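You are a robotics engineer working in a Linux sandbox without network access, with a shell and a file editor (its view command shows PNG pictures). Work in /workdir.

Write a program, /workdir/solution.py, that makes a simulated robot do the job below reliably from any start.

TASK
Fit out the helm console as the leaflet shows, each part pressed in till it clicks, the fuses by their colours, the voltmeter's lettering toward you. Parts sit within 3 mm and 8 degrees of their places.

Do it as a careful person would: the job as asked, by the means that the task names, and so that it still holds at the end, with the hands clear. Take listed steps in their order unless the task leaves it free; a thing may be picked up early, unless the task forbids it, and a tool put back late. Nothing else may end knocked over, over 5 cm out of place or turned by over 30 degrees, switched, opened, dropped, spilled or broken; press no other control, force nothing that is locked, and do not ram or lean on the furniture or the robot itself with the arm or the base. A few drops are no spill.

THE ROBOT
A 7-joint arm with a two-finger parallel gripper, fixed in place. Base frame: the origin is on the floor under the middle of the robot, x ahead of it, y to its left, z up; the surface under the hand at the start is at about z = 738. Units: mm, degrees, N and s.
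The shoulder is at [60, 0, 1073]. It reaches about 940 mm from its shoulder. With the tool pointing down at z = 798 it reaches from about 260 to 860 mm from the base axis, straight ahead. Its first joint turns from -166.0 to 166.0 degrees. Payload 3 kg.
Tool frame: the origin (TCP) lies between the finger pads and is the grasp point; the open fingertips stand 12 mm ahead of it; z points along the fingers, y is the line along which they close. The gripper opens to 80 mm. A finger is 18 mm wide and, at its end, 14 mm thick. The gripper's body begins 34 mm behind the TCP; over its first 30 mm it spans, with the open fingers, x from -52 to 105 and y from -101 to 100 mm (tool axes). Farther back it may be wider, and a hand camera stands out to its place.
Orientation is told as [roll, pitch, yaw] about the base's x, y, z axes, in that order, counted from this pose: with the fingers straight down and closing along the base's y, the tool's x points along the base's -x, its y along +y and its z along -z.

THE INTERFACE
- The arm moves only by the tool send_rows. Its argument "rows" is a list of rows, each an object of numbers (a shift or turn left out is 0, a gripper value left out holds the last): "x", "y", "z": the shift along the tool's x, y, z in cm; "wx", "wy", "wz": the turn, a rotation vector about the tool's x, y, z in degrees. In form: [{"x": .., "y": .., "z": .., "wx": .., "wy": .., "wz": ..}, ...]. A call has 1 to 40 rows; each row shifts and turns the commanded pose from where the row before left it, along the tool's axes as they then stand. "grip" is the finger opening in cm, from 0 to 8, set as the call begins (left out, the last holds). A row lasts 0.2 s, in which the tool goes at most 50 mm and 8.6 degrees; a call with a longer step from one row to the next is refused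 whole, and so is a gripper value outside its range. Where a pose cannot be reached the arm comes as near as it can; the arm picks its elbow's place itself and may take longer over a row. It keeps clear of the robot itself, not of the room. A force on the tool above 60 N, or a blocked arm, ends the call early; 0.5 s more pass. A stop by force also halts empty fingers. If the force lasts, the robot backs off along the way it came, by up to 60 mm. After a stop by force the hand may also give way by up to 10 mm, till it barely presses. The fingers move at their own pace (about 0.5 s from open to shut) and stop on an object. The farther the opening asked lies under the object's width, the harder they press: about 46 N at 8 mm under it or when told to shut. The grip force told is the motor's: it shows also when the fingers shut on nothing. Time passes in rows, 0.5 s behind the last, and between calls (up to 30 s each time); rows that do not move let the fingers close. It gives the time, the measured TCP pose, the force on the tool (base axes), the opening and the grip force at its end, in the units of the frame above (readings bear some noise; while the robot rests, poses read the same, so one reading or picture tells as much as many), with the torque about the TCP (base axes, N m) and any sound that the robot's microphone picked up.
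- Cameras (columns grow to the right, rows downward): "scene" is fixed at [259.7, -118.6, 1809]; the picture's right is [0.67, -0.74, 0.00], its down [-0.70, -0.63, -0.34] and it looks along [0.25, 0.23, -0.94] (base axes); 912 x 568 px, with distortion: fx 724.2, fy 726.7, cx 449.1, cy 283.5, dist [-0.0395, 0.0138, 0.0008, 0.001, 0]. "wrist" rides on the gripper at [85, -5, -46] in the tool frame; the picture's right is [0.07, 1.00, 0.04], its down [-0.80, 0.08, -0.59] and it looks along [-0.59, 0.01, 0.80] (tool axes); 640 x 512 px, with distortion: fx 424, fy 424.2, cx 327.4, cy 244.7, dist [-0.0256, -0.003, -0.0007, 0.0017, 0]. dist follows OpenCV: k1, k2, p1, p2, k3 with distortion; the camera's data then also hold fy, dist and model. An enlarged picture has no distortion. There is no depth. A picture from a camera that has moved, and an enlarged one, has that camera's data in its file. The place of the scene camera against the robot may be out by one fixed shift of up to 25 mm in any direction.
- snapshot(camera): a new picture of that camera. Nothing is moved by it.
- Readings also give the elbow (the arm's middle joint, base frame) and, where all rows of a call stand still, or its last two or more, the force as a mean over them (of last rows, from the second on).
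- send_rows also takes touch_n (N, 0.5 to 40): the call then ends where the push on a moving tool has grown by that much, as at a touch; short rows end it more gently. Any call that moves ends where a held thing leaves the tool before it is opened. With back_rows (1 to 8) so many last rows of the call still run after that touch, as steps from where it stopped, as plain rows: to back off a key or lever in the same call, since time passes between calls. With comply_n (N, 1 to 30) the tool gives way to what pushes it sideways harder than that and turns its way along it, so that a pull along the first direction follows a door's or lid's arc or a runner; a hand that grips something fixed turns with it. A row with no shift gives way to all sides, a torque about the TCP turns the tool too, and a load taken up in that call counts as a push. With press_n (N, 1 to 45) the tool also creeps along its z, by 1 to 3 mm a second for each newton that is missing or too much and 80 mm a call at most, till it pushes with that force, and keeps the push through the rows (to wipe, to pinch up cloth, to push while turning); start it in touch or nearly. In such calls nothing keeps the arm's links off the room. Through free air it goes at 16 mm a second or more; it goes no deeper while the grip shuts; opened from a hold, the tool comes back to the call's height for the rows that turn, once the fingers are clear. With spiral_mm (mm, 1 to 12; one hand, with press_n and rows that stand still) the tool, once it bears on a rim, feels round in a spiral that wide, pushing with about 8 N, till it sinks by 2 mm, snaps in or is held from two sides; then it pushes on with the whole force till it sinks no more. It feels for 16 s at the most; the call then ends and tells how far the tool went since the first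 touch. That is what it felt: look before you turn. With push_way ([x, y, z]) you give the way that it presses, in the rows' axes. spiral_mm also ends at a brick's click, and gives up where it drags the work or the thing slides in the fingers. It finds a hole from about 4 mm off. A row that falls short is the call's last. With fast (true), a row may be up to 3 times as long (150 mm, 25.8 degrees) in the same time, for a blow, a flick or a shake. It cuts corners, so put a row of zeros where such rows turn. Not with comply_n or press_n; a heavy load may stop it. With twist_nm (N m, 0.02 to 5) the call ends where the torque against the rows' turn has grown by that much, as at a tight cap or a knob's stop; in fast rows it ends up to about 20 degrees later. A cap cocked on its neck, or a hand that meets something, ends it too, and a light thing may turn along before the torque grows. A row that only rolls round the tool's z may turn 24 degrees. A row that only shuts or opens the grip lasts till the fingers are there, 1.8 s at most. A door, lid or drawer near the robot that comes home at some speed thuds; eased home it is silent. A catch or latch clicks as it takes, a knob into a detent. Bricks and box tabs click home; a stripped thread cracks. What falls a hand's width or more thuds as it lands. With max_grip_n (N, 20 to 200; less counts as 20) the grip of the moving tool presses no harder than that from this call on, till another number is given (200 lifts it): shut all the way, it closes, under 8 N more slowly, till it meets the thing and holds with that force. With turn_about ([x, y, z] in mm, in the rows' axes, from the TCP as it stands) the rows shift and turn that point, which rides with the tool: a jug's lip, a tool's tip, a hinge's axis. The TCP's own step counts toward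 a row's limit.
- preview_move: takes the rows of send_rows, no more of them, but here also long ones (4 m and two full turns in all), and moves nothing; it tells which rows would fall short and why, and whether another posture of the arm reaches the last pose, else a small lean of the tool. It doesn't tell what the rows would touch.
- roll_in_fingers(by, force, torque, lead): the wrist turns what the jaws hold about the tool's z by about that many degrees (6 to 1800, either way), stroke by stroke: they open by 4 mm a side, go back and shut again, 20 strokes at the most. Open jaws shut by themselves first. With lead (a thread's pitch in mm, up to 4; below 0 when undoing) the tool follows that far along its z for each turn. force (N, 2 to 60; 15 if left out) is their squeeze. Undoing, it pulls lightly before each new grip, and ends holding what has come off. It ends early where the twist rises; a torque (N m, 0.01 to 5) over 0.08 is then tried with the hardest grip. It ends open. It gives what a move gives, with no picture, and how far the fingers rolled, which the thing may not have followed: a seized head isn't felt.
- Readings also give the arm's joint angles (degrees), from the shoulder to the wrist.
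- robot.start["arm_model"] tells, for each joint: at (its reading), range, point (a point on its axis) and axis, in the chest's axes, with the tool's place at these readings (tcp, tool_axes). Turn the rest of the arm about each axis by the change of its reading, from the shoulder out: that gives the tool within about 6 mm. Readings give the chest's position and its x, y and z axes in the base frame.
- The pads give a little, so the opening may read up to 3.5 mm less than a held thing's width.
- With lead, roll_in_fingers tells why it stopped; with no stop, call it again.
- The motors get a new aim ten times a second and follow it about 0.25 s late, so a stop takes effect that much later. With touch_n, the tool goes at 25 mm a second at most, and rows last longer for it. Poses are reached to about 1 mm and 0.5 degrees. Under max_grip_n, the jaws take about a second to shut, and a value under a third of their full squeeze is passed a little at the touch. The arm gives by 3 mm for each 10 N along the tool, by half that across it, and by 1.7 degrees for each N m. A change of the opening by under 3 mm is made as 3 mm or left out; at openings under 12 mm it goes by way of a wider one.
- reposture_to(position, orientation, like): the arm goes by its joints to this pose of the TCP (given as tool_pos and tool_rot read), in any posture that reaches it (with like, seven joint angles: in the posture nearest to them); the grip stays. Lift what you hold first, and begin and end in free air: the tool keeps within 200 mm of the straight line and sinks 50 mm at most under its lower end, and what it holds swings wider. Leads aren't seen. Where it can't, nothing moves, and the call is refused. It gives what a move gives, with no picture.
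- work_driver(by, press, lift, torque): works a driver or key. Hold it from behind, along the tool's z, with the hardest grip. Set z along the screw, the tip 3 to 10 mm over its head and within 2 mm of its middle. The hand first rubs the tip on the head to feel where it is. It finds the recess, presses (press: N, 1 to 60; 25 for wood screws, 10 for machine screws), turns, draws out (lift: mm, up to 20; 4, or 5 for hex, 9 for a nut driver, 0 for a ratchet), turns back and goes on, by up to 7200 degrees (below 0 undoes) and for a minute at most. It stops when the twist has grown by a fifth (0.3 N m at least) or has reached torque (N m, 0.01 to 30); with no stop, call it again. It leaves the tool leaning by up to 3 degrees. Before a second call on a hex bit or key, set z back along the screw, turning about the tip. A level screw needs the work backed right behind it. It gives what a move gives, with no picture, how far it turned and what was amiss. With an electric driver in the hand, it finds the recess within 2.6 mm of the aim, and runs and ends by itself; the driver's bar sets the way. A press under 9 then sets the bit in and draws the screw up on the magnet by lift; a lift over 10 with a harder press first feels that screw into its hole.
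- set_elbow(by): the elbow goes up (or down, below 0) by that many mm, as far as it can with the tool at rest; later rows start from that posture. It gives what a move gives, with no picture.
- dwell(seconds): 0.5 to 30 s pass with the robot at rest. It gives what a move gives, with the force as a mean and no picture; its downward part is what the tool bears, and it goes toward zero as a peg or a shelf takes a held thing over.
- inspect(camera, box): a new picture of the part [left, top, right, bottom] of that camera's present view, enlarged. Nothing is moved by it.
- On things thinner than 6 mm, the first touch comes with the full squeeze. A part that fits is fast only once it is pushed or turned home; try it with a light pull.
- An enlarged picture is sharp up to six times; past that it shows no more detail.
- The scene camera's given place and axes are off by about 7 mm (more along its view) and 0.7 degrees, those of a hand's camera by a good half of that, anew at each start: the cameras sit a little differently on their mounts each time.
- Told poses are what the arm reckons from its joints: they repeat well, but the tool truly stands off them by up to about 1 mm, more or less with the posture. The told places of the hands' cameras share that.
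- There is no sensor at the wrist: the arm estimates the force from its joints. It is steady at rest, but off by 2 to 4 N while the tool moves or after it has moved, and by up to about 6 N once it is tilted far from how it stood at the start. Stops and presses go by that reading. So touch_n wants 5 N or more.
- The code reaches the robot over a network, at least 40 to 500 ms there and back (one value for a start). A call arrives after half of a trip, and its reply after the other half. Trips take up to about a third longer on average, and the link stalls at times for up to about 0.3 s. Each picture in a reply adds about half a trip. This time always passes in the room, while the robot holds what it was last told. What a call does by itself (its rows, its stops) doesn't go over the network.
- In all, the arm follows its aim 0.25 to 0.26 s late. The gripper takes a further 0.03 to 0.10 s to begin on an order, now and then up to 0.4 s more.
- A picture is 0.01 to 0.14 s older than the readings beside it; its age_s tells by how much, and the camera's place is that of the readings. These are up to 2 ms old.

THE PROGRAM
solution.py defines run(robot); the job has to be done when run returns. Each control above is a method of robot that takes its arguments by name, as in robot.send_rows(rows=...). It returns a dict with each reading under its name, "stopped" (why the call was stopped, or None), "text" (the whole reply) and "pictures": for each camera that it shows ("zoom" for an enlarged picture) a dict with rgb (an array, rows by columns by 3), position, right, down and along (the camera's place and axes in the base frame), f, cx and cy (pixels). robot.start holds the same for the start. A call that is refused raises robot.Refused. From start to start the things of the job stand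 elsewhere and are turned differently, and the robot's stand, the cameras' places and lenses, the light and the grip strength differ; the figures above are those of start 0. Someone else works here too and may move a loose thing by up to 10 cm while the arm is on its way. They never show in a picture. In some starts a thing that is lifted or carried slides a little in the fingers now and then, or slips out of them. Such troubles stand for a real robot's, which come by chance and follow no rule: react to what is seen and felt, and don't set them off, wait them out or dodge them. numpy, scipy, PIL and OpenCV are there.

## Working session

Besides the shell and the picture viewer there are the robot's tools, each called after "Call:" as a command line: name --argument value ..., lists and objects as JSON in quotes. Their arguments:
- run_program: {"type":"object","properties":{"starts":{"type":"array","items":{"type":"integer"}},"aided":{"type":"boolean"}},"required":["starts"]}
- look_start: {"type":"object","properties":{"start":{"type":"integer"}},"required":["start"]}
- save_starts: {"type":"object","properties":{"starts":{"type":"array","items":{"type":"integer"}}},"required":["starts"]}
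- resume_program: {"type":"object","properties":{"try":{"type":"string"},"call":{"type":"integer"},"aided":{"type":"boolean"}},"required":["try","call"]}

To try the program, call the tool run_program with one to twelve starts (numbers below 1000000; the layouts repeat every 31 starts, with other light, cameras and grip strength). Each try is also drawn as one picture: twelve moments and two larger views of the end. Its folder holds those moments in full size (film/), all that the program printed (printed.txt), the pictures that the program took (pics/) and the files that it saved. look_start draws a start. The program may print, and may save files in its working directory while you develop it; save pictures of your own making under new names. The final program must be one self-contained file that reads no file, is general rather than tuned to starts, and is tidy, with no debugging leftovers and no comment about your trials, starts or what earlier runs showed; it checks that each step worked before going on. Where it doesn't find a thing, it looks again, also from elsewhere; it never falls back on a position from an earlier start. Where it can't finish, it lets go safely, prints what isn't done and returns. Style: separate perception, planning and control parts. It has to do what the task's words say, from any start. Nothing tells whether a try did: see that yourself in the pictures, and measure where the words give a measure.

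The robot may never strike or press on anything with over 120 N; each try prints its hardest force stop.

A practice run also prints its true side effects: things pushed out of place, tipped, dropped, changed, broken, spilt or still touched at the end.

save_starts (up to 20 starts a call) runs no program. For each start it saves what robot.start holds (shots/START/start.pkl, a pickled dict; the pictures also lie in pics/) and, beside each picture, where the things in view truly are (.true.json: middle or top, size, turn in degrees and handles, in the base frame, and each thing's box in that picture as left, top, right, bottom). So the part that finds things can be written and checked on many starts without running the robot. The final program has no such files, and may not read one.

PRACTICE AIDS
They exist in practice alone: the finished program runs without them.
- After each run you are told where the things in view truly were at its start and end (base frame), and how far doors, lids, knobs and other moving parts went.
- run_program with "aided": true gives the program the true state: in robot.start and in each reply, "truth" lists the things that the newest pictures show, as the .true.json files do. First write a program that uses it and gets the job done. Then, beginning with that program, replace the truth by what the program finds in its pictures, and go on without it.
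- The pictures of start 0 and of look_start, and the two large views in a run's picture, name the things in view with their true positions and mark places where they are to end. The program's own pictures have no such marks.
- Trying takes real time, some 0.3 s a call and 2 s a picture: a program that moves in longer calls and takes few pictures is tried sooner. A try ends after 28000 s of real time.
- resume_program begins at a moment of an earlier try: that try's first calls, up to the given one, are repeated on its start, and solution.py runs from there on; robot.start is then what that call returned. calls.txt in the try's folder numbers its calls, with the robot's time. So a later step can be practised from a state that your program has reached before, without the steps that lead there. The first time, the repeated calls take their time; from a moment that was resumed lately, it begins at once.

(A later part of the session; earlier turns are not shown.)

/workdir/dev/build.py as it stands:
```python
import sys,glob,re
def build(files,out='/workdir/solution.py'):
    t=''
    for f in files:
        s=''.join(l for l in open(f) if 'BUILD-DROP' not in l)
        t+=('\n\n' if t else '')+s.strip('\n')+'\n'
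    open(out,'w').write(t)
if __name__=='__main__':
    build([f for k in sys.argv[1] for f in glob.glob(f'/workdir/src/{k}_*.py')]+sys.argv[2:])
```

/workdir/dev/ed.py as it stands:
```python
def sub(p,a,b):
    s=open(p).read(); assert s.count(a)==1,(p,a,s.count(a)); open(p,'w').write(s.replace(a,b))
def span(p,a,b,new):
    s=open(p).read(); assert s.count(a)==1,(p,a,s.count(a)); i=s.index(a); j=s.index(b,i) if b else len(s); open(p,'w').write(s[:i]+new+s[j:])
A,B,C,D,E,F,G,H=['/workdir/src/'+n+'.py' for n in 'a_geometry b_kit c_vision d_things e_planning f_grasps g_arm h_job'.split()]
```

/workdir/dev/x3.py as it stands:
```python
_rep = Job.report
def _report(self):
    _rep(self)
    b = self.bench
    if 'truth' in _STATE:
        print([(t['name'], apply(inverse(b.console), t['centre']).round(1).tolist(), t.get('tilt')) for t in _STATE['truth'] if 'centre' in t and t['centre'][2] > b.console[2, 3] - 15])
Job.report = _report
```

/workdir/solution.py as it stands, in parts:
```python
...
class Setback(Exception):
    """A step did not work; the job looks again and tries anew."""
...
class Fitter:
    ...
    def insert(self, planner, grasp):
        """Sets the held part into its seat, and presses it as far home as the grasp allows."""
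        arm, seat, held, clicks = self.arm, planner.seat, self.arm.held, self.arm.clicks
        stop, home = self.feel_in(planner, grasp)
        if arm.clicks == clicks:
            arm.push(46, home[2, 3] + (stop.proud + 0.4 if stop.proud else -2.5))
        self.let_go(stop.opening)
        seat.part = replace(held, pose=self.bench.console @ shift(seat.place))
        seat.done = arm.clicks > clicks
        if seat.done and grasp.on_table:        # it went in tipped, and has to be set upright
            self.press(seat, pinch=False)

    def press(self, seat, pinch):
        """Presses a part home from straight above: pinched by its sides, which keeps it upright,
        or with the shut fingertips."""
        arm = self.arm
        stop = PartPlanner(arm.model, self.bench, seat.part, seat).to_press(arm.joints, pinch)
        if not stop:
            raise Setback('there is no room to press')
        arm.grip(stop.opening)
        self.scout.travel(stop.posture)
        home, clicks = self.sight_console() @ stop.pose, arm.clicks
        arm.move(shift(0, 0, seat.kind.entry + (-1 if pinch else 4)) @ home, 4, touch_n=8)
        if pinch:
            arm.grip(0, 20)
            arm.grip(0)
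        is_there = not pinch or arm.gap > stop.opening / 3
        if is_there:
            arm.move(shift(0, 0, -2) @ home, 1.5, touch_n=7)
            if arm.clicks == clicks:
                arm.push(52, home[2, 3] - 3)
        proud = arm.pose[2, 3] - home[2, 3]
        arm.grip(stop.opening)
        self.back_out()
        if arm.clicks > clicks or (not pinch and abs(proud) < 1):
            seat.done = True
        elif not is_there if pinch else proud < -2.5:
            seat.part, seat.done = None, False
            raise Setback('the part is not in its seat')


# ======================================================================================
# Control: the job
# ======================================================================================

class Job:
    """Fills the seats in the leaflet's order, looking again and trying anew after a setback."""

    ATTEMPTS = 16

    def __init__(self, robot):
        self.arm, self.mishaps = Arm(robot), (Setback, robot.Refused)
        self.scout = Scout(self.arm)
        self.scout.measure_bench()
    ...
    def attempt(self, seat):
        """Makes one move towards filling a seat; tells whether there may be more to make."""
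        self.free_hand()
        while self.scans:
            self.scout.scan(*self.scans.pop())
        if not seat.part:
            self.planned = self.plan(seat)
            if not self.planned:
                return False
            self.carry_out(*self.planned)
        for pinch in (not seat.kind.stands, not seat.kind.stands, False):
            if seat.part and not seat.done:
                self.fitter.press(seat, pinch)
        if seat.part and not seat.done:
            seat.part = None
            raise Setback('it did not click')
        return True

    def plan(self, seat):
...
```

Call:
run_program --starts '[187,188,198,199,200,201]' --aided true

```text
start 187: the program crashed; ended at 181 s after 128 calls; force stops 0; side effects: none; picture: runs/036_start187/film.png
truly, at the start (base frame, mm): lamp rocker middle [729.0, 152.0, 758.0], turned 160.0 degrees; lamp rocker middle [655.0, 73.0, 758.0], turned -46.0 degrees; lamp rocker middle [748.0, 323.0, 758.0], turned -45.0 degrees; horn rocker middle [540.0, 154.0, 758.0], turned -40.0 degrees; voltmeter middle [467.0, 275.0, 761.0], turned -173.0 degrees; power outlet barrel middle [609.0, 326.0, 766.0], turned 67.0 degrees; main switch grip middle [416.0, -332.0, 762.0], turned -88.0 degrees; cube relay middle [679.0, 169.0, 760.0], turned -86.0 degrees; cube relay middle [697.0, 271.0, 760.0], turned -125.0 degrees; terminal boot middle [699.0, -310.0, 756.0], turned 128.0 degrees; terminal boot middle [442.0, -104.0, 756.0], turned 168.0 degrees; blade fuse middle [499.0, -394.0, 748.0], turned 130.0 degrees; blade fuse middle [703.0, -377.0, 748.0], turned -91.0 degrees; blade fuse middle [413.0, -424.0, 748.0], turned 1.0 degrees; blade fuse middle [543.0, -291.0,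 748.0], turned 26.0 degrees; blade fuse middle [640.0, -349.0, 748.0], turned -119.0 degrees
truly, at the end (base frame, mm): lamp rocker middle [729.0, 152.0, 758.0], turned 160.0 degrees; lamp rocker middle [655.0, 73.0, 758.0], turned -46.0 degrees; lamp rocker middle [748.0, 323.0, 758.0], turned -45.0 degrees; horn rocker middle [540.0, 154.0, 758.0], turned -40.0 degrees; voltmeter middle [467.0, 275.0, 761.0], turned -173.0 degrees; power outlet barrel middle [609.0, 326.0, 766.0], turned 67.0 degrees; main switch grip middle [416.0, -332.0, 762.0], turned -88.0 degrees; cube relay middle [679.0, 169.0, 760.0], turned -86.0 degrees; cube relay middle [697.0, 271.0, 760.0], turned -125.0 degrees; terminal boot middle [699.0, -310.0, 756.0], turned 128.0 degrees; terminal boot middle [442.0, -104.0, 756.0], turned 168.0 degrees; blade fuse middle [499.0, -394.0, 748.0], turned 130.0 degrees; blade fuse middle [703.0, -377.0, 748.0], turned -91.0 degrees; blade fuse middle [413.0, -424.0, 748.0], turned 1.0 degrees; blade fuse middle [543.0, -291.0, 748.0], turned 26.0 degrees; blade fuse middle [681.0, -102.0, 803.0], turned -95.0 degrees
Not fitted: red fuse, yellow fuse, blue fuse, red fuse, clear cover, black relay, black relay, red switch grip, black voltmeter, red boot, black boot, black rocker, black rocker, black rocker, red rocker, black outlet
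[('blade fuse', [-3.9, 64.3, 15.9], 5)]
Traceback (most recent call last):
  File "solution.py", line 2456, in run
    _run(_Robot(robot))
    ~~~~^^^^^^^^^^^^^^^
  File "solution.py", line 2364, in run
    job.work()
    ~~~~~~~~^^
  File "solution.py", line 2266, in work
    self.fill(seat)
    ~~~~~~~~~^^^^^^
  File "solution.py", line 2394, in g
    r = f(*a, **k)
  File "solution.py", line 2273, in fill
    if seat.done or not self.attempt(seat):
                        ~~~~~~~~~~~~^^^^^^
  File "solution.py", line 2394, in g
    r = f(*a, **k)
  File "solution.py", line 2287, in attempt
    self.carry_out(*self.planned)
    ~~~~~~~~~~~~~~^^^^^^^^^^^^^^^
  File "solution.py", line 2314, in carry_out
    fitter.insert(planner, move.grasp)
    ~~~~~~~~~~~~~^^^^^^^^^^^^^^^^^^^^^
  File "solution.py", line 2394, in g
    r = f(*a, **k)
  File "solution.py", line 2214, in insert
    self.press(seat, pinch=False)
    ~~~~~~~~~~^^^^^^^^^^^^^^^^^^^
  File "solution.py", line 2392, in g
    if before: before(*a, **k)
               ~~~~~~^^^^^^^^^
TypeError: <lambda>() got an unexpected keyword argument 'pinch'

start 188: the program crashed; ended at 173 s after 132 calls; force stops 0; side effects: none; picture: runs/036_start188/film.png
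truly, at the start (base frame, mm): lamp rocker middle [325.0, 828.0, 761.0], turned -163.0 degrees; lamp rocker middle [176.0, 618.0, 761.0], turned -84.0 degrees; lamp rocker middle [18.0, 600.0, 761.0], turned -91.0 degrees; horn rocker middle [331.0, 718.0, 761.0], turned -171.0 degrees; voltmeter middle [120.0, 531.0, 763.0], turned 24.0 degrees; power outlet barrel middle [256.0, 687.0, 769.0], turned -166.0 degrees; main switch grip middle [290.0, 343.0, 765.0], turned -133.0 degrees; cube relay middle [174.0, 402.0, 763.0], turned -71.0 degrees; cube relay middle [217.0, 567.0, 763.0], turned 108.0 degrees; terminal boot middle [327.0, 225.0, 759.0], turned 173.0 degrees; terminal boot middle [399.0, 201.0, 759.0], turned 93.0 degrees; blade fuse middle [435.0, 242.0, 751.0], turned -45.0 degrees; blade fuse middle [609.0, 357.0, 751.0], turned 14.0 degrees; blade fuse middle [609.0, 90.0, 751.0], turned -78.0 degrees; blade fuse middle [528.0, 288.0, 751.0], turned 0.0 degrees; blade fuse middle [568.0, 152.0, 751.0], turned 149.0 degrees
truly, at the end (base frame, mm): lamp rocker middle [325.0, 828.0, 761.0], turned -163.0 degrees; lamp rocker middle [176.0, 618.0, 761.0], turned -84.0 degrees; lamp rocker middle [18.0, 600.0, 761.0], turned -91.0 degrees; horn rocker middle [331.0, 718.0, 761.0], turned -171.0 degrees; voltmeter middle [120.0, 531.0, 763.0], turned 24.0 degrees; power outlet barrel middle [256.0, 687.0, 769.0], turned -166.0 degrees; main switch grip middle [290.0, 343.0, 765.0], turned -133.0 degrees; cube relay middle [174.0, 402.0, 763.0], turned -71.0 degrees; cube relay middle [217.0, 567.0, 763.0], turned 108.0 degrees; terminal boot middle [327.0, 225.0, 759.0], turned 173.0 degrees; terminal boot middle [399.0, 201.0, 759.0], turned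 93.0 degrees; blade fuse middle [435.0, 242.0, 751.0], turned -45.0 degrees; blade fuse middle [609.0, 357.0, 751.0], turned 14.0 degrees; blade fuse middle [528.0, 288.0, 751.0], turned 0.0 degrees; blade fuse middle [453.0, 494.0, 806.0], turned -38.0 degrees; fuse cover middle [733.0, 348.0, 763.0], turned 121.0 degrees
Not fitted: red fuse, yellow fuse, blue fuse, red fuse, clear cover, black relay, black relay, red switch grip, black voltmeter, red boot, black boot, black rocker, black rocker, black rocker, red rocker, black outlet
[('blade fuse', [-2.6, 64.9, 16.0], 4)]
Traceback (most recent call last):
  File "solution.py", line 2456, in run
    _run(_Robot(robot))
    ~~~~^^^^^^^^^^^^^^^
  File "solution.py", line 2364, in run
    job.work()
    ~~~~~~~~^^
  File "solution.py", line 2266, in work
    self.fill(seat)
    ~~~~~~~~~^^^^^^
  File "solution.py", line 2394, in g
    r = f(*a, **k)
  File "solution.py", line 2273, in fill
    if seat.done or not self.attempt(seat):
                        ~~~~~~~~~~~~^^^^^^
  File "solution.py", line 2394, in g
    r = f(*a, **k)
  File "solution.py", line 2287, in attempt
    self.carry_out(*self.planned)
    ~~~~~~~~~~~~~~^^^^^^^^^^^^^^^
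  File "solution.py", line 2314, in carry_out
    fitter.insert(planner, move.grasp)
    ~~~~~~~~~~~~~^^^^^^^^^^^^^^^^^^^^^
  File "solution.py", line 2394, in g
    r = f(*a, **k)
  File "solution.py", line 2214, in insert
    self.press(seat, pinch=False)
    ~~~~~~~~~~^^^^^^^^^^^^^^^^^^^
  File "solution.py", line 2392, in g
    if before: before(*a, **k)
               ~~~~~~^^^^^^^^^
TypeError: <lambda>() got an unexpected keyword argument 'pinch'

start 198: the program crashed; ended at 174 s after 130 calls; force stops 0; side effects: none; picture: runs/036_start198/film.png
truly, at the start (base frame, mm): lamp rocker middle [216.0, 340.0, 750.0], turned 80.0 degrees; lamp rocker middle [85.0, 540.0, 750.0], turned -87.0 degrees; lamp rocker middle [378.0, 628.0, 750.0], turned -145.0 degrees; horn rocker middle [189.0, 486.0, 750.0], turned -25.0 degrees; voltmeter middle [140.0, 628.0, 753.0], turned -45.0 degrees; power outlet barrel middle [265.0, 579.0, 758.0], turned -80.0 degrees; main switch grip middle [451.0, 106.0, 754.0], turned -158.0 degrees; cube relay middle [167.0, 763.0, 752.0], turned -178.0 degrees; cube relay middle [-61.0, 599.0, 752.0], turned 66.0 degrees; terminal boot middle [292.0, 741.0, 748.0], turned -128.0 degrees; terminal boot middle [570.0, 370.0, 748.0], turned -148.0 degrees; blade fuse middle [709.0, 106.0, 740.0], turned 96.0 degrees; blade fuse middle [323.0, 191.0, 740.0], turned 48.0 degrees; blade fuse middle [545.0, 72.0, 740.0], turned -154.0 degrees; blade fuse middle [364.0, 160.0, 740.0], turned -85.0 degrees; blade fuse middle [629.0, 282.0, 740.0], turned 36.0 degrees
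truly, at the end (base frame, mm): lamp rocker middle [216.0, 340.0, 750.0], turned 80.0 degrees; lamp rocker middle [85.0, 540.0, 750.0], turned -87.0 degrees; lamp rocker middle [378.0, 628.0, 750.0], turned -145.0 degrees; horn rocker middle [189.0, 486.0, 750.0], turned -25.0 degrees; voltmeter middle [140.0, 628.0, 753.0], turned -45.0 degrees; power outlet barrel middle [265.0, 579.0, 758.0], turned -80.0 degrees; main switch grip middle [451.0, 106.0, 754.0], turned -158.0 degrees; cube relay middle [167.0, 763.0, 752.0], turned -178.0 degrees; cube relay middle [-61.0, 599.0, 752.0], turned 66.0 degrees; terminal boot middle [292.0, 741.0, 748.0], turned -128.0 degrees; terminal boot middle [570.0, 370.0, 748.0], turned -148.0 degrees; blade fuse middle [323.0, 191.0, 740.0], turned 48.0 degrees; blade fuse middle [364.0, 160.0, 740.0], turned -85.0 degrees; blade fuse middle [436.0, 428.0, 794.0], turned -44.0 degrees; fuse cover middle [492.0, 516.0, 752.0], turned -53.0 degrees; leaflet middle [678.0, 540.0, 870.0], turned -44.0 degrees
Not fitted: red fuse, yellow fuse, blue fuse, red fuse, clear cover, black relay, black relay, red switch grip, black voltmeter, red boot, black boot, black rocker, black rocker, black rocker, red rocker, black outlet
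[('blade fuse', [-4.9, 62.7, 15.1], 6)]
Traceback (most recent call last):
  File "solution.py", line 2456, in run
    _run(_Robot(robot))
    ~~~~^^^^^^^^^^^^^^^
  File "solution.py", line 2364, in run
    job.work()
    ~~~~~~~~^^
  File "solution.py", line 2266, in work
    self.fill(seat)
    ~~~~~~~~~^^^^^^
  File "solution.py", line 2394, in g
    r = f(*a, **k)
  File "solution.py", line 2273, in fill
    if seat.done or not self.attempt(seat):
                        ~~~~~~~~~~~~^^^^^^
  File "solution.py", line 2394, in g
    r = f(*a, **k)
  File "solution.py", line 2287, in attempt
    self.carry_out(*self.planned)
    ~~~~~~~~~~~~~~^^^^^^^^^^^^^^^
  File "solution.py", line 2314, in carry_out
    fitter.insert(planner, move.grasp)
    ~~~~~~~~~~~~~^^^^^^^^^^^^^^^^^^^^^
  File "solution.py", line 2394, in g
    r = f(*a, **k)
  File "solution.py", line 2214, in insert
    self.press(seat, pinch=False)
    ~~~~~~~~~~^^^^^^^^^^^^^^^^^^^
  File "solution.py", line 2392, in g
    if before: before(*a, **k)
               ~~~~~~^^^^^^^^^
TypeError: <lambda>() got an unexpected keyword argument 'pinch'

start 199: the program crashed; ended at 154 s after 114 calls; force stops 0; side effects: none; picture: runs/036_start199/film.png
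truly, at the start (base frame, mm): lamp rocker middle [377.0, 510.0, 752.0], turned -13.0 degrees; lamp rocker middle [329.0, 269.0, 752.0], turned 180.0 degrees; lamp rocker middle [592.0, 466.0, 752.0], turned 83.0 degrees; horn rocker middle [319.0, 698.0, 752.0], turned 95.0 degrees; voltmeter middle [470.0, 138.0, 754.0], turned 133.0 degrees; power outlet barrel middle [221.0, 360.0, 759.0], turned 174.0 degrees; main switch grip middle [100.0, 605.0, 756.0], turned 44.0 degrees; cube relay middle [311.0, 419.0, 754.0], turned 122.0 degrees; cube relay middle [515.0, 652.0, 754.0], turned -156.0 degrees; terminal boot middle [388.0, 188.0, 750.0], turned 79.0 degrees; terminal boot middle [287.0, 592.0, 750.0], turned 92.0 degrees; blade fuse middle [658.0, 158.0, 755.0], turned 131.0 degrees; blade fuse middle [714.0, 91.0, 755.0], turned 131.0 degrees; blade fuse middle [646.0, -74.0, 742.0], turned -28.0 degrees; blade fuse middle [439.0, 192.0, 742.0], turned -131.0 degrees; blade fuse middle [508.0, 54.0, 742.0], turned 90.0 degrees
truly, at the end (base frame, mm): lamp rocker middle [377.0, 510.0, 752.0], turned -13.0 degrees; lamp rocker middle [329.0, 269.0, 752.0], turned 180.0 degrees; lamp rocker middle [592.0, 466.0, 752.0], turned 83.0 degrees; horn rocker middle [319.0, 698.0, 752.0], turned 95.0 degrees; voltmeter middle [470.0, 138.0, 754.0], turned 133.0 degrees; power outlet barrel middle [221.0, 360.0, 759.0], turned 174.0 degrees; main switch grip middle [100.0, 605.0, 756.0], turned 44.0 degrees; cube relay middle [311.0, 419.0, 754.0], turned 122.0 degrees; cube relay middle [515.0, 652.0, 754.0], turned -156.0 degrees; terminal boot middle [388.0, 188.0, 750.0], turned 79.0 degrees; terminal boot middle [287.0, 592.0, 750.0], turned 92.0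 degrees; blade fuse middle [658.0, 158.0, 755.0], turned 131.0 degrees; blade fuse middle [714.0, 91.0, 755.0], turned 131.0 degrees; blade fuse middle [646.0, -74.0, 742.0], turned -28.0 degrees; blade fuse middle [439.0, 192.0, 742.0], turned -131.0 degrees; blade fuse middle [540.0, 372.0, 794.0], turned -50.0 degrees
Not fitted: red fuse, yellow fuse, blue fuse, red fuse, clear cover, black relay, black relay, red switch grip, black voltmeter, red boot, black boot, black rocker, black rocker, black rocker, red rocker, black outlet
[('blade fuse', [-4.5, 59.7, 15.5], 6)]
Traceback (most recent call last):
  File "solution.py", line 2456, in run
    _run(_Robot(robot))
    ~~~~^^^^^^^^^^^^^^^
  File "solution.py", line 2364, in run
    job.work()
    ~~~~~~~~^^
  File "solution.py", line 2266, in work
    self.fill(seat)
    ~~~~~~~~~^^^^^^
  File "solution.py", line 2394, in g
    r = f(*a, **k)
  File "solution.py", line 2273, in fill
    if seat.done or not self.attempt(seat):
                        ~~~~~~~~~~~~^^^^^^
  File "solution.py", line 2394, in g
    r = f(*a, **k)
  File "solution.py", line 2287, in attempt
    self.carry_out(*self.planned)
    ~~~~~~~~~~~~~~^^^^^^^^^^^^^^^
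  File "solution.py", line 2314, in carry_out
    fitter.insert(planner, move.grasp)
    ~~~~~~~~~~~~~^^^^^^^^^^^^^^^^^^^^^
  File "solution.py", line 2394, in g
    r = f(*a, **k)
  File "solution.py", line 2214, in insert
    self.press(seat, pinch=False)
    ~~~~~~~~~~^^^^^^^^^^^^^^^^^^^
  File "solution.py", line 2392, in g
    if before: before(*a, **k)
               ~~~~~~^^^^^^^^^
TypeError: <lambda>() got an unexpected keyword argument 'pinch'

start 200: the program crashed; ended at 231 s after 156 calls; force stops 0; side effects: none; picture: runs/036_start200/film.png
truly, at the start (base frame, mm): lamp rocker middle [51.0, 483.0, 747.0], turned 135.0 degrees; lamp rocker middle [461.0, 155.0, 747.0], turned -60.0 degrees; lamp rocker middle [377.0, 202.0, 747.0], turned 1.0 degrees; horn rocker middle [249.0, 756.0, 747.0], turned -88.0 degrees; voltmeter middle [370.0, 768.0, 749.0], turned -73.0 degrees; power outlet barrel middle [182.0, 478.0, 755.0], turned 51.0 degrees; main switch grip middle [609.0, 347.0, 751.0], turned 53.0 degrees; cube relay middle [274.0, 600.0, 749.0], turned 97.0 degrees; cube relay middle [201.0, 550.0, 749.0], turned -175.0 degrees; terminal boot middle [378.0, 587.0, 745.0], turned -151.0 degrees; terminal boot middle [121.0, 679.0, 745.0], turned -137.0 degrees; blade fuse middle [649.0, 73.0, 737.0], turned 30.0 degrees; blade fuse middle [640.0, 277.0, 737.0], turned -119.0 degrees; blade fuse middle [679.0, 259.0, 737.0], turned -120.0 degrees; blade fuse middle [551.0, 142.0, 737.0], turned -139.0 degrees; blade fuse middle [531.0, 47.0, 750.0], turned 125.0 degrees
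truly, at the end (base frame, mm): lamp rocker middle [51.0, 483.0, 747.0], turned 135.0 degrees; lamp rocker middle [461.0, 155.0, 747.0], turned -60.0 degrees; lamp rocker middle [377.0, 202.0, 747.0], turned 1.0 degrees; horn rocker middle [249.0, 756.0, 747.0], turned -88.0 degrees; voltmeter middle [370.0, 768.0, 749.0], turned -73.0 degrees; power outlet barrel middle [182.0, 478.0, 755.0], turned 51.0 degrees; main switch grip middle [609.0, 347.0, 751.0], turned 53.0 degrees; cube relay middle [274.0, 600.0, 749.0], turned 97.0 degrees; cube relay middle [201.0, 550.0, 749.0], turned -175.0 degrees; terminal boot middle [378.0, 587.0, 745.0], turned -151.0 degrees; terminal boot middle [121.0, 679.0, 745.0], turned -137.0 degrees; blade fuse middle [649.0, 73.0, 737.0], turned 30.0 degrees; blade fuse middle [640.0, 277.0, 737.0], turned -119.0 degrees; blade fuse middle [679.0, 259.0, 737.0], turned -120.0 degrees; blade fuse middle [443.0, 461.0, 792.0], turned -43.0 degrees; blade fuse middle [462.0, 443.0, 792.0], turned -43.0 degrees
Not fitted: yellow fuse, blue fuse, red fuse, clear cover, black relay, black relay, red switch grip, black voltmeter, red boot, black boot, black rocker, black rocker, black rocker, red rocker, black outlet
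[('blade fuse', [-30.9, 64.6, 15.5], 4), ('blade fuse', [-4.7, 64.3, 15.5], 1)]
Traceback (most recent call last):
  File "solution.py", line 2456, in run
    _run(_Robot(robot))
    ~~~~^^^^^^^^^^^^^^^
  File "solution.py", line 2364, in run
    job.work()
    ~~~~~~~~^^
  File "solution.py", line 2266, in work
    self.fill(seat)
    ~~~~~~~~~^^^^^^
  File "solution.py", line 2394, in g
    r = f(*a, **k)
  File "solution.py", line 2273, in fill
    if seat.done or not self.attempt(seat):
                        ~~~~~~~~~~~~^^^^^^
  File "solution.py", line 2394, in g
    r = f(*a, **k)
  File "solution.py", line 2287, in attempt
    self.carry_out(*self.planned)
    ~~~~~~~~~~~~~~^^^^^^^^^^^^^^^
  File "solution.py", line 2314, in carry_out
    fitter.insert(planner, move.grasp)
    ~~~~~~~~~~~~~^^^^^^^^^^^^^^^^^^^^^
  File "solution.py", line 2394, in g
    r = f(*a, **k)
  File "solution.py", line 2214, in insert
    self.press(seat, pinch=False)
    ~~~~~~~~~~^^^^^^^^^^^^^^^^^^^
  File "solution.py", line 2392, in g
    if before: before(*a, **k)
               ~~~~~~^^^^^^^^^
TypeError: <lambda>() got an unexpected keyword argument 'pinch'

start 201: the program crashed; ended at 288 s after 243 calls; force stops 0; side effects: none; picture: runs/036_start201/film.png
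truly, at the start (base frame, mm): lamp rocker middle [66.0, 390.0, 758.0], turned 99.0 degrees; lamp rocker middle [354.0, 372.0, 758.0], turned 57.0 degrees; lamp rocker middle [-155.0, 757.0, 758.0], turned -42.0 degrees; horn rocker middle [9.0, 824.0, 758.0], turned 133.0 degrees; voltmeter middle [-136.0, 594.0, 760.0], turned -43.0 degrees; power outlet barrel middle [-116.0, 467.0, 766.0], turned 175.0 degrees; main switch grip middle [223.0, 361.0, 762.0], turned -78.0 degrees; cube relay middle [39.0, 513.0, 760.0], turned 163.0 degrees; cube relay middle [-58.0, 658.0, 760.0], turned -20.0 degrees; terminal boot middle [293.0, 382.0, 756.0], turned 52.0 degrees; terminal boot middle [37.0, 629.0, 756.0], turned -32.0 degrees; blade fuse middle [636.0, 580.0, 749.0], turned 176.0 degrees; blade fuse middle [440.0, 584.0, 749.0], turned 66.0 degrees; blade fuse middle [595.0, 587.0, 749.0], turned -136.0 degrees; blade fuse middle [503.0, 586.0, 749.0], turned 173.0 degrees; blade fuse middle [545.0, 608.0, 749.0], turned 129.0 degrees
truly, at the end (base frame, mm): lamp rocker middle [66.0, 390.0, 758.0], turned 99.0 degrees; lamp rocker middle [354.0, 372.0, 758.0], turned 57.0 degrees; lamp rocker middle [-155.0, 757.0, 758.0], turned -42.0 degrees; horn rocker middle [9.0, 824.0, 758.0], turned 133.0 degrees; voltmeter middle [-136.0, 594.0, 760.0], turned -43.0 degrees; power outlet barrel middle [-116.0, 467.0, 766.0], turned 175.0 degrees; main switch grip middle [223.0, 361.0, 762.0], turned -78.0 degrees; cube relay middle [39.0, 513.0, 760.0], turned 163.0 degrees; cube relay middle [-58.0, 658.0, 760.0], turned -20.0 degrees; terminal boot middle [293.0, 382.0, 756.0], turned 52.0 degrees; terminal boot middle [37.0, 629.0, 756.0], turned -32.0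 degrees; blade fuse middle [225.0, 596.0, 800.0], turned -3.0 degrees; blade fuse middle [440.0, 584.0, 749.0], turned 66.0 degrees; blade fuse middle [595.0, 587.0, 749.0], turned -136.0 degrees; blade fuse middle [503.0, 586.0, 749.0], turned 173.0 degrees; blade fuse middle [248.0, 595.0, 800.0], turned -4.0 degrees
Not fitted: yellow fuse, blue fuse, red fuse, clear cover, black relay, black relay, red switch grip, black voltmeter, red boot, black boot, black rocker, black rocker, black rocker, red rocker, black outlet
[('blade fuse', [-27.0, 60.1, 15.5], 4), ('blade fuse', [-4.0, 60.3, 15.5], 4)]
Traceback (most recent call last):
  File "solution.py", line 2456, in run
    _run(_Robot(robot))
    ~~~~^^^^^^^^^^^^^^^
  File "solution.py", line 2364, in run
    job.work()
    ~~~~~~~~^^
  File "solution.py", line 2266, in work
    self.fill(seat)
    ~~~~~~~~~^^^^^^
  File "solution.py", line 2394, in g
    r = f(*a, **k)
  File "solution.py", line 2273, in fill
    if seat.done or not self.attempt(seat):
                        ~~~~~~~~~~~~^^^^^^
  File "solution.py", line 2394, in g
    r = f(*a, **k)
  File "solution.py", line 2287, in attempt
    self.carry_out(*self.planned)
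    ~~~~~~~~~~~~~~^^^^^^^^^^^^^^^
  File "solution.py", line 2314, in carry_out
    fitter.insert(planner, move.grasp)
    ~~~~~~~~~~~~~^^^^^^^^^^^^^^^^^^^^^
  File "solution.py", line 2394, in g
    r = f(*a, **k)
  File "solution.py", line 2214, in insert
    self.press(seat, pinch=False)
    ~~~~~~~~~~^^^^^^^^^^^^^^^^^^^
  File "solution.py", line 2392, in g
    if before: before(*a, **k)
               ~~~~~~^^^^^^^^^
TypeError: <lambda>() got an unexpected keyword argument 'pinch'
```

```bash
cd /workdir/dev; python3 - <<'EOF'
from ed import *
sub(H,"""        if seat.done and grasp.on_table:        # it went in tipped, and has to be set upright
            self.press(seat, pinch=False)
""","")
sub(H,"""        for pinch in (not seat.kind.stands, not seat.kind.stands, False):
            if seat.part and not seat.done:
                self.fitter.press(seat, pinch)
        if seat.part and not seat.done:
            seat.part = None
            raise Setback('it did not click')
        return True
""","""        if seat.part:
            self.fitter.finish(seat)
        return True
""")
sub(H,"""            raise Setback('the part is not in its seat')
""","""            raise Setback('the part is not in its seat')

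    def finish(self, seat):
        \"\"\"Presses a part till it has clicked. A flat part may sit askew even then, and is set
        upright with the fingertips.\"\"\"
        is_flat = not seat.kind.stands
        for _ in range(2):
            if not seat.done:
                self.press(seat, is_flat)
        if is_flat or not seat.done:
            self.press(seat, False)
        if not seat.done:
            seat.part = None
            raise Setback('it did not click')
""")
EOF
cd ..; python3 dev/build.py abcdefgh dev/trace.py dev/x3.py; python3 -c "import runpy; runpy.run_path('solution.py')" ; rm -f log.txt
```

```text
(no output)
```

Call:
run_program --starts '[187,188,198,199,200,201]' --aided true

```text
start 187: the program ran to its end; ended at 1638 s after 1026 calls; force stops 0; side effects: none; picture: runs/037_start187/film.png
truly, at the start (base frame, mm): lamp rocker middle [729.0, 152.0, 758.0], turned 160.0 degrees; lamp rocker middle [655.0, 73.0, 758.0], turned -46.0 degrees; lamp rocker middle [748.0, 323.0, 758.0], turned -45.0 degrees; horn rocker middle [540.0, 154.0, 758.0], turned -40.0 degrees; voltmeter middle [467.0, 275.0, 761.0], turned -173.0 degrees; power outlet barrel middle [609.0, 326.0, 766.0], turned 67.0 degrees; main switch grip middle [416.0, -332.0, 762.0], turned -88.0 degrees; cube relay middle [679.0, 169.0, 760.0], turned -86.0 degrees; cube relay middle [697.0, 271.0, 760.0], turned -125.0 degrees; terminal boot middle [699.0, -310.0, 756.0], turned 128.0 degrees; terminal boot middle [442.0, -104.0, 756.0], turned 168.0 degrees; blade fuse middle [499.0, -394.0, 748.0], turned 130.0 degrees; blade fuse middle [703.0, -377.0, 748.0], turned -91.0 degrees; blade fuse middle [413.0, -424.0, 748.0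], turned 1.0 degrees; blade fuse middle [543.0, -291.0, 748.0], turned 26.0 degrees; blade fuse middle [640.0, -349.0, 748.0], turned -119.0 degrees
truly, at the end (base frame, mm): lamp rocker middle [564.0, -34.0, 783.0], turned 85.0 degrees; lamp rocker middle [568.0, 14.0, 783.0], turned 85.0 degrees; lamp rocker middle [559.0, -81.0, 783.0], turned -95.0 degrees; horn rocker middle [555.0, -129.0, 783.0], turned -96.0 degrees; voltmeter middle [629.0, -5.0, 784.0], turned -96.0 degrees; power outlet barrel middle [548.0, -195.0, 781.0], turned -149.0 degrees; main switch grip middle [616.0, -86.0, 806.0], turned 85.0 degrees; cube relay middle [670.0, -219.0, 807.0], turned -95.0 degrees; cube relay middle [676.0, -165.0, 807.0], turned -96.0 degrees; terminal boot middle [614.0, -159.0, 807.0], turned -144.0 degrees; terminal boot middle [609.0, -213.0, 807.0], turned 72.0 degrees; blade fuse middle [691.0, -3.0, 803.0], turned -95.0 degrees; blade fuse middle [688.0, -28.0, 803.0], turned -96.0 degrees; blade fuse middle [686.0, -53.0, 803.0], turned -96.0 degrees; blade fuse middle [683.0, -77.0, 803.0], turned 84.0 degrees; blade fuse middle [682.0, -102.0, 803.0], turned -96.0 degrees
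black relay: the arm stopped on its way: the held thing left the tool; the commanded pose is now the measured one
black relay: the part has moved
black relay: the part slipped out of the fingers
All parts are pressed home.
[('lamp rocker', [-60.7, -58.6, -4.0], 0), ('lamp rocker', [-108.8, -59.1, -4.1], 0), ('lamp rocker', [-13.4, -59.2, -4.0], 0), ('horn rocker', [34.8, -58.7, -3.9], 0), ('voltmeter', [-95.6, 3.4, -3.0], 0), ('power outlet barrel', [101.1, -59.5, -5.9], 0), ('main switch grip', [-13.8, -1.9, 19.0], 0), ('cube relay', [113.6, 64.2, 20.2], 0), ('cube relay', [59.3, 65.2, 20.1], 0), ('terminal boot', [59.1, 2.9, 20.1], 0), ('terminal boot', [113.3, 2.9, 20.1], 0), ('blade fuse', [-103.4, 65.0, 16.0], 0), ('blade fuse', [-78.2, 64.3, 16.0], 1), ('blade fuse', [-53.2, 64.7, 16.1], 0), ('blade fuse', [-29.0, 63.9, 16.1], 0), ('blade fuse', [-4.0, 65.3, 16.1], 0)]

start 188: the program ran to its end; ended at 1498 s after 983 calls; force stops 3, the hardest at 60 N; side effects: none; picture: runs/037_start188/film.png
truly, at the start (base frame, mm): lamp rocker middle [325.0, 828.0, 761.0], turned -163.0 degrees; lamp rocker middle [176.0, 618.0, 761.0], turned -84.0 degrees; lamp rocker middle [18.0, 600.0, 761.0], turned -91.0 degrees; horn rocker middle [331.0, 718.0, 761.0], turned -171.0 degrees; voltmeter middle [120.0, 531.0, 763.0], turned 24.0 degrees; power outlet barrel middle [256.0, 687.0, 769.0], turned -166.0 degrees; main switch grip middle [290.0, 343.0, 765.0], turned -133.0 degrees; cube relay middle [174.0, 402.0, 763.0], turned -71.0 degrees; cube relay middle [217.0, 567.0, 763.0], turned 108.0 degrees; terminal boot middle [327.0, 225.0, 759.0], turned 173.0 degrees; terminal boot middle [399.0, 201.0, 759.0], turned 93.0 degrees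; blade fuse middle [435.0, 242.0, 751.0], turned -45.0 degrees; blade fuse middle [609.0, 357.0, 751.0], turned 14.0 degrees; blade fuse middle [609.0, 90.0, 751.0], turned -78.0 degrees; blade fuse middle [528.0, 288.0, 751.0], turned 0.0 degrees; blade fuse middle [568.0, 152.0, 751.0], turned 149.0 degrees
truly, at the end (base frame, mm): lamp rocker middle [368.0, 402.0, 786.0], turned -39.0 degrees; lamp rocker middle [292.0, 462.0, 786.0], turned 141.0 degrees; lamp rocker middle [330.0, 432.0, 786.0], turned 142.0 degrees; horn rocker middle [406.0, 372.0, 786.0], turned -38.0 degrees; voltmeter middle [342.0, 503.0, 787.0], turned -38.0 degrees; power outlet barrel middle [459.0, 330.0, 784.0], turned 155.0 degrees; main switch grip middle [403.0, 448.0, 809.0], turned 142.0 degrees; cube relay middle [503.0, 455.0, 812.0], turned -38.0 degrees; cube relay middle [546.0, 421.0, 811.0], turned -38.0 degrees; terminal boot middle [464.0, 407.0, 810.0], turned 41.0 degrees; terminal boot middle [507.0, 373.0, 810.0], turned -67.0 degrees; blade fuse middle [433.0, 510.0, 806.0], turned -37.0 degrees; blade fuse middle [393.0, 541.0, 806.0], turned -38.0 degrees; blade fuse middle [413.0, 525.0, 806.0], turned -38.0 degrees; blade fuse middle [374.0, 557.0, 806.0], turned -38.0 degrees; blade fuse middle [453.0, 494.0, 806.0], turned -39.0 degrees
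clear cover: the fingers met something
clear cover: the arm stopped on its way: the held thing left the tool; the commanded pose is now the measured one
All parts are pressed home.
[('lamp rocker', [-12.4, -59.9, -4.1], 0), ('lamp rocker', [-109.2, -59.8, -4.2], 0), ('lamp rocker', [-60.8, -59.9, -4.1], 0), ('horn rocker', [36.0, -60.0, -4.0], 0), ('voltmeter', [-95.3, 3.3, -3.1], 0), ('power outlet barrel', [103.6, -60.2, -6.0], 0), ('main switch grip', [-13.4, -2.1, 19.0], 0), ('cube relay', [60.8, 65.2, 22.0], 0), ('cube relay', [115.6, 65.1, 21.1], 0), ('terminal boot', [59.9, 3.4, 20.0], 0), ('terminal boot', [114.7, 3.3, 20.1], 0), ('blade fuse', [-28.2, 65.1, 16.0], 0), ('blade fuse', [-78.8, 64.7, 15.9], 3), ('blade fuse', [-53.2, 64.5, 15.9], 0), ('blade fuse', [-103.6, 65.5, 15.9], 1), ('blade fuse', [-2.6, 64.9, 16.0], 0)]

start 198: the program ran to its end; ended at 1438 s after 896 calls; force stops 1, the hardest at 62 N; side effects: none; picture: runs/037_start198/film.png
truly, at the start (base frame, mm): lamp rocker middle [216.0, 340.0, 750.0], turned 80.0 degrees; lamp rocker middle [85.0, 540.0, 750.0], turned -87.0 degrees; lamp rocker middle [378.0, 628.0, 750.0], turned -145.0 degrees; horn rocker middle [189.0, 486.0, 750.0], turned -25.0 degrees; voltmeter middle [140.0, 628.0, 753.0], turned -45.0 degrees; power outlet barrel middle [265.0, 579.0, 758.0], turned -80.0 degrees; main switch grip middle [451.0, 106.0, 754.0], turned -158.0 degrees; cube relay middle [167.0, 763.0, 752.0], turned -178.0 degrees; cube relay middle [-61.0, 599.0, 752.0], turned 66.0 degrees; terminal boot middle [292.0, 741.0, 748.0], turned -128.0 degrees; terminal boot middle [570.0, 370.0, 748.0], turned -148.0 degrees; blade fuse middle [709.0, 106.0,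 740.0], turned 96.0 degrees; blade fuse middle [323.0, 191.0, 740.0], turned 48.0 degrees; blade fuse middle [545.0, 72.0, 740.0], turned -154.0 degrees; blade fuse middle [364.0, 160.0, 740.0], turned -85.0 degrees; blade fuse middle [629.0, 282.0, 740.0], turned 36.0 degrees
truly, at the end (base frame, mm): lamp rocker middle [345.0, 346.0, 774.0], turned 136.0 degrees; lamp rocker middle [311.0, 379.0, 774.0], turned -44.0 degrees; lamp rocker middle [277.0, 412.0, 774.0], turned -44.0 degrees; horn rocker middle [379.0, 314.0, 774.0], turned -44.0 degrees; voltmeter middle [329.0, 447.0, 775.0], turned -44.0 degrees; power outlet barrel middle [426.0, 268.0, 773.0], turned 145.0 degrees; main switch grip middle [383.0, 388.0, 797.0], turned 136.0 degrees; cube relay middle [519.0, 348.0, 799.0], turned -44.0 degrees; cube relay middle [480.0, 386.0, 799.0], turned -44.0 degrees; terminal boot middle [439.0, 342.0, 798.0], turned 99.0 degrees; terminal boot middle [477.0, 305.0, 798.0], turned 107.0 degrees; blade fuse middle [365.0, 496.0, 794.0], turned -44.0 degrees; blade fuse middle [383.0, 480.0, 794.0], turned -44.0 degrees; blade fuse middle [401.0, 462.0, 794.0], turned -43.0 degrees; blade fuse middle [419.0, 445.0, 794.0], turned -44.0 degrees; blade fuse middle [436.0, 428.0, 794.0], turned -44.0 degrees
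green fuse: the part has moved
All parts are pressed home.
[('lamp rocker', [-13.5, -59.3, -4.7], 0), ('lamp rocker', [-60.9, -59.1, -4.6], 0), ('lamp rocker', [-108.3, -58.9, -4.6], 0), ('horn rocker', [33.1, -58.8, -4.7], 0), ('voltmeter', [-95.1, 2.4, -3.7], 0), ('power outlet barrel', [98.9, -59.4, -5.7], 0), ('main switch grip', [-15.3, -2.7, 18.3], 0), ('cube relay', [110.5, 62.8, 20.1], 1), ('cube relay', [56.0, 63.1, 20.2], 0), ('terminal boot', [57.0, 3.0, 19.2], 0), ('terminal boot', [110.0, 2.7, 19.2], 0), ('blade fuse', [-103.1, 62.7, 15.3], 0), ('blade fuse', [-79.0, 63.6, 15.3], 1), ('blade fuse', [-53.6, 63.1, 15.2], 3), ('blade fuse', [-28.8, 63.4, 15.2], 1), ('blade fuse', [-4.8, 62.9, 15.2], 0)]

start 199: the program ran to its end; ended at 1363 s after 874 calls; force stops 0; side effects: none; picture: runs/037_start199/film.png
truly, at the start (base frame, mm): lamp rocker middle [377.0, 510.0, 752.0], turned -13.0 degrees; lamp rocker middle [329.0, 269.0, 752.0], turned 180.0 degrees; lamp rocker middle [592.0, 466.0, 752.0], turned 83.0 degrees; horn rocker middle [319.0, 698.0, 752.0], turned 95.0 degrees; voltmeter middle [470.0, 138.0, 754.0], turned 133.0 degrees; power outlet barrel middle [221.0, 360.0, 759.0], turned 174.0 degrees; main switch grip middle [100.0, 605.0, 756.0], turned 44.0 degrees; cube relay middle [311.0, 419.0, 754.0], turned 122.0 degrees; cube relay middle [515.0, 652.0, 754.0], turned -156.0 degrees; terminal boot middle [388.0, 188.0, 750.0], turned 79.0 degrees; terminal boot middle [287.0, 592.0, 750.0], turned 92.0 degrees; blade fuse middle [658.0, 158.0, 755.0], turned 131.0 degrees; blade fuse middle [714.0, 91.0, 755.0], turned 131.0 degrees; blade fuse middle [646.0, -74.0, 742.0], turned -28.0 degrees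; blade fuse middle [439.0, 192.0, 742.0], turned -131.0 degrees; blade fuse middle [508.0, 54.0, 742.0], turned 90.0 degrees
truly, at the end (base frame, mm): lamp rocker middle [390.0, 372.0, 775.0], turned 130.0 degrees; lamp rocker middle [419.0, 338.0, 775.0], turned -50.0 degrees; lamp rocker middle [447.0, 304.0, 775.0], turned 130.0 degrees; horn rocker middle [476.0, 270.0, 775.0], turned -50.0 degrees; voltmeter middle [442.0, 400.0, 776.0], turned -50.0 degrees; power outlet barrel middle [516.0, 223.0, 773.0], turned 1.0 degrees; main switch grip middle [487.0, 339.0, 796.0], turned 130.0 degrees; cube relay middle [579.0, 327.0, 797.0], turned -50.0 degrees; cube relay middle [611.0, 289.0, 797.0], turned -50.0 degrees; terminal boot middle [535.0, 291.0, 797.0], turned -62.0 degrees; terminal boot middle [567.0, 252.0, 797.0], turned -77.0 degrees; blade fuse middle [526.0, 389.0, 793.0], turned -50.0 degrees; blade fuse middle [496.0, 425.0, 793.0], turned -50.0 degrees; blade fuse middle [511.0, 407.0, 793.0], turned -50.0 degrees; blade fuse middle [481.0, 443.0, 793.0], turned -50.0 degrees; blade fuse middle [541.0, 372.0, 793.0], turned -50.0 degrees
All parts are pressed home.
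[('lamp rocker', [-101.3, -54.9, -3.7], 0), ('lamp rocker', [-56.6, -54.7, -3.7], 0), ('lamp rocker', [-12.5, -55.3, -3.6], 0), ('horn rocker', [32.2, -55.1, -3.6], 0), ('voltmeter', [-89.1, 2.9, -2.7], 0), ('power outlet barrel', [93.9, -54.9, -5.5], 0), ('main switch grip', [-13.5, -2.1, 17.4], 0), ('cube relay', [55.1, 60.4, 18.5], 0), ('cube relay', [104.8, 60.3, 18.5], 0), ('terminal boot', [54.2, 3.5, 18.5], 0), ('terminal boot', [104.6, 2.8, 18.5], 0), ('blade fuse', [-26.5, 59.9, 14.4], 0), ('blade fuse', [-73.3, 60.2, 14.3], 0), ('blade fuse', [-49.9, 60.1, 14.4], 0), ('blade fuse', [-96.8, 60.4, 14.3], 0), ('blade fuse', [-3.8, 60.4, 14.4], 0)]

start 200: the program ran to its end; ended at 1306 s after 819 calls; force stops 0; side effects: none; picture: runs/037_start200/film.png
truly, at the start (base frame, mm): lamp rocker middle [51.0, 483.0, 747.0], turned 135.0 degrees; lamp rocker middle [461.0, 155.0, 747.0], turned -60.0 degrees; lamp rocker middle [377.0, 202.0, 747.0], turned 1.0 degrees; horn rocker middle [249.0, 756.0, 747.0], turned -88.0 degrees; voltmeter middle [370.0, 768.0, 749.0], turned -73.0 degrees; power outlet barrel middle [182.0, 478.0, 755.0], turned 51.0 degrees; main switch grip middle [609.0, 347.0, 751.0], turned 53.0 degrees; cube relay middle [274.0, 600.0, 749.0], turned 97.0 degrees; cube relay middle [201.0, 550.0, 749.0], turned -175.0 degrees; terminal boot middle [378.0, 587.0, 745.0], turned -151.0 degrees; terminal boot middle [121.0, 679.0, 745.0], turned -137.0 degrees; blade fuse middle [649.0, 73.0, 737.0], turned 30.0 degrees; blade fuse middle [640.0, 277.0, 737.0], turned -119.0 degrees; blade fuse middle [679.0, 259.0, 737.0], turned -120.0 degrees; blade fuse middle [551.0, 142.0, 737.0], turned -139.0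 degrees; blade fuse middle [531.0, 47.0, 750.0], turned 125.0 degrees
truly, at the end (base frame, mm): lamp rocker middle [300.0, 424.0, 772.0], turned 137.0 degrees; lamp rocker middle [371.0, 358.0, 772.0], turned 137.0 degrees; lamp rocker middle [335.0, 391.0, 772.0], turned -43.0 degrees; horn rocker middle [406.0, 326.0, 772.0], turned -43.0 degrees; voltmeter middle [353.0, 461.0, 773.0], turned -43.0 degrees; power outlet barrel middle [456.0, 280.0, 770.0], turned 5.0 degrees; main switch grip middle [409.0, 401.0, 795.0], turned 137.0 degrees; cube relay middle [549.0, 364.0, 796.0], turned -43.0 degrees; cube relay middle [509.0, 401.0, 796.0], turned -43.0 degrees; terminal boot middle [467.0, 355.0, 796.0], turned 151.0 degrees; terminal boot middle [507.0, 318.0, 796.0], turned 65.0 degrees; blade fuse middle [388.0, 512.0, 792.0], turned 137.0 degrees; blade fuse middle [407.0, 495.0, 792.0], turned -43.0 degrees; blade fuse middle [425.0, 477.0, 792.0], turned -43.0 degrees; blade fuse middle [444.0, 460.0, 792.0], turned -43.0 degrees; blade fuse middle [462.0, 443.0, 792.0], turned -43.0 degrees
All parts are pressed home.
[('lamp rocker', [-110.5, -59.9, -4.5], 0), ('lamp rocker', [-13.6, -59.9, -4.5], 0), ('lamp rocker', [-62.4, -60.2, -4.5], 0), ('horn rocker', [33.8, -59.5, -4.6], 0), ('voltmeter', [-96.9, 3.3, -3.5], 0), ('power outlet barrel', [101.8, -59.2, -6.6], 0), ('main switch grip', [-15.0, -2.5, 18.4], 0), ('cube relay', [112.8, 65.6, 19.3], 0), ('cube relay', [58.3, 65.5, 19.4], 0), ('terminal boot', [58.8, 3.2, 19.4], 0), ('terminal boot', [113.3, 3.3, 19.4], 0), ('blade fuse', [-105.9, 64.5, 15.5], 0), ('blade fuse', [-80.4, 65.0, 15.5], 1), ('blade fuse', [-55.0, 64.0, 15.4], 0), ('blade fuse', [-29.5, 64.5, 15.4], 0), ('blade fuse',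 [-4.8, 64.3, 15.4], 0)]

start 201: the program ran to its end; ended at 1378 s after 960 calls; force stops 0; side effects: none; picture: runs/037_start201/film.png
truly, at the start (base frame, mm): lamp rocker middle [66.0, 390.0, 758.0], turned 99.0 degrees; lamp rocker middle [354.0, 372.0, 758.0], turned 57.0 degrees; lamp rocker middle [-155.0, 757.0, 758.0], turned -42.0 degrees; horn rocker middle [9.0, 824.0, 758.0], turned 133.0 degrees; voltmeter middle [-136.0, 594.0, 760.0], turned -43.0 degrees; power outlet barrel middle [-116.0, 467.0, 766.0], turned 175.0 degrees; main switch grip middle [223.0, 361.0, 762.0], turned -78.0 degrees; cube relay middle [39.0, 513.0, 760.0], turned 163.0 degrees; cube relay middle [-58.0, 658.0, 760.0], turned -20.0 degrees; terminal boot middle [293.0, 382.0, 756.0], turned 52.0 degrees; terminal boot middle [37.0, 629.0, 756.0], turned -32.0 degrees; blade fuse middle [636.0, 580.0, 749.0], turned 176.0 degrees; blade fuse middle [440.0, 584.0, 749.0], turned 66.0 degrees; blade fuse middle [595.0, 587.0, 749.0], turned -136.0 degrees; blade fuse middle [503.0, 586.0, 749.0], turned 173.0 degrees; blade fuse middle [545.0, 608.0, 749.0], turned 129.0 degrees
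truly, at the end (base frame, mm): lamp rocker middle [234.0, 481.0, 781.0], turned 177.0 degrees; lamp rocker middle [145.0, 485.0, 781.0], turned 177.0 degrees; lamp rocker middle [190.0, 483.0, 781.0], turned -3.0 degrees; horn rocker middle [279.0, 479.0, 781.0], turned -3.0 degrees; voltmeter middle [160.0, 543.0, 782.0], turned -3.0 degrees; power outlet barrel middle [341.0, 476.0, 779.0], turned 22.0 degrees; main switch grip middle [236.0, 534.0, 803.0], turned -3.0 degrees; cube relay middle [357.0, 590.0, 804.0], turned -3.0 degrees; cube relay middle [307.0, 593.0, 804.0], turned -3.0 degrees; terminal boot middle [304.0, 536.0, 804.0], turned 25.0 degrees; terminal boot middle [354.0, 533.0, 804.0], turned -63.0 degrees; blade fuse middle [225.0, 596.0, 800.0], turned -3.0 degrees; blade fuse middle [179.0, 599.0, 800.0], turned -3.0 degrees; blade fuse middle [202.0, 598.0, 800.0], turned -3.0 degrees; blade fuse middle [155.0, 600.0, 800.0], turned -3.0 degrees; blade fuse middle [249.0, 595.0, 800.0], turned -3.0 degrees
red fuse: the grasp missed
All parts are pressed home.
[('lamp rocker', [-12.2, -54.3, -3.9], 0), ('lamp rocker', [-101.3, -54.8, -3.9], 0), ('lamp rocker', [-56.3, -54.5, -3.9], 0), ('horn rocker', [32.8, -54.1, -3.9], 0), ('voltmeter', [-89.2, 3.9, -2.9], 0), ('power outlet barrel', [94.9, -54.0, -5.9], 0), ('main switch grip', [-12.9, -1.3, 18.1], 0), ('cube relay', [105.1, 60.7, 19.2], 0), ('cube relay', [55.1, 61.2, 19.2], 1), ('terminal boot', [54.9, 4.1, 19.2], 0), ('terminal boot', [105.0, 3.6, 19.2], 0), ('blade fuse', [-27.0, 60.1, 15.2], 0), ('blade fuse', [-73.1, 60.8, 15.2], 0), ('blade fuse', [-50.1, 60.9, 15.2], 0), ('blade fuse', [-97.1, 60.6, 15.1], 2), ('blade fuse', [-3.0, 60.3, 15.2], 0)]
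```

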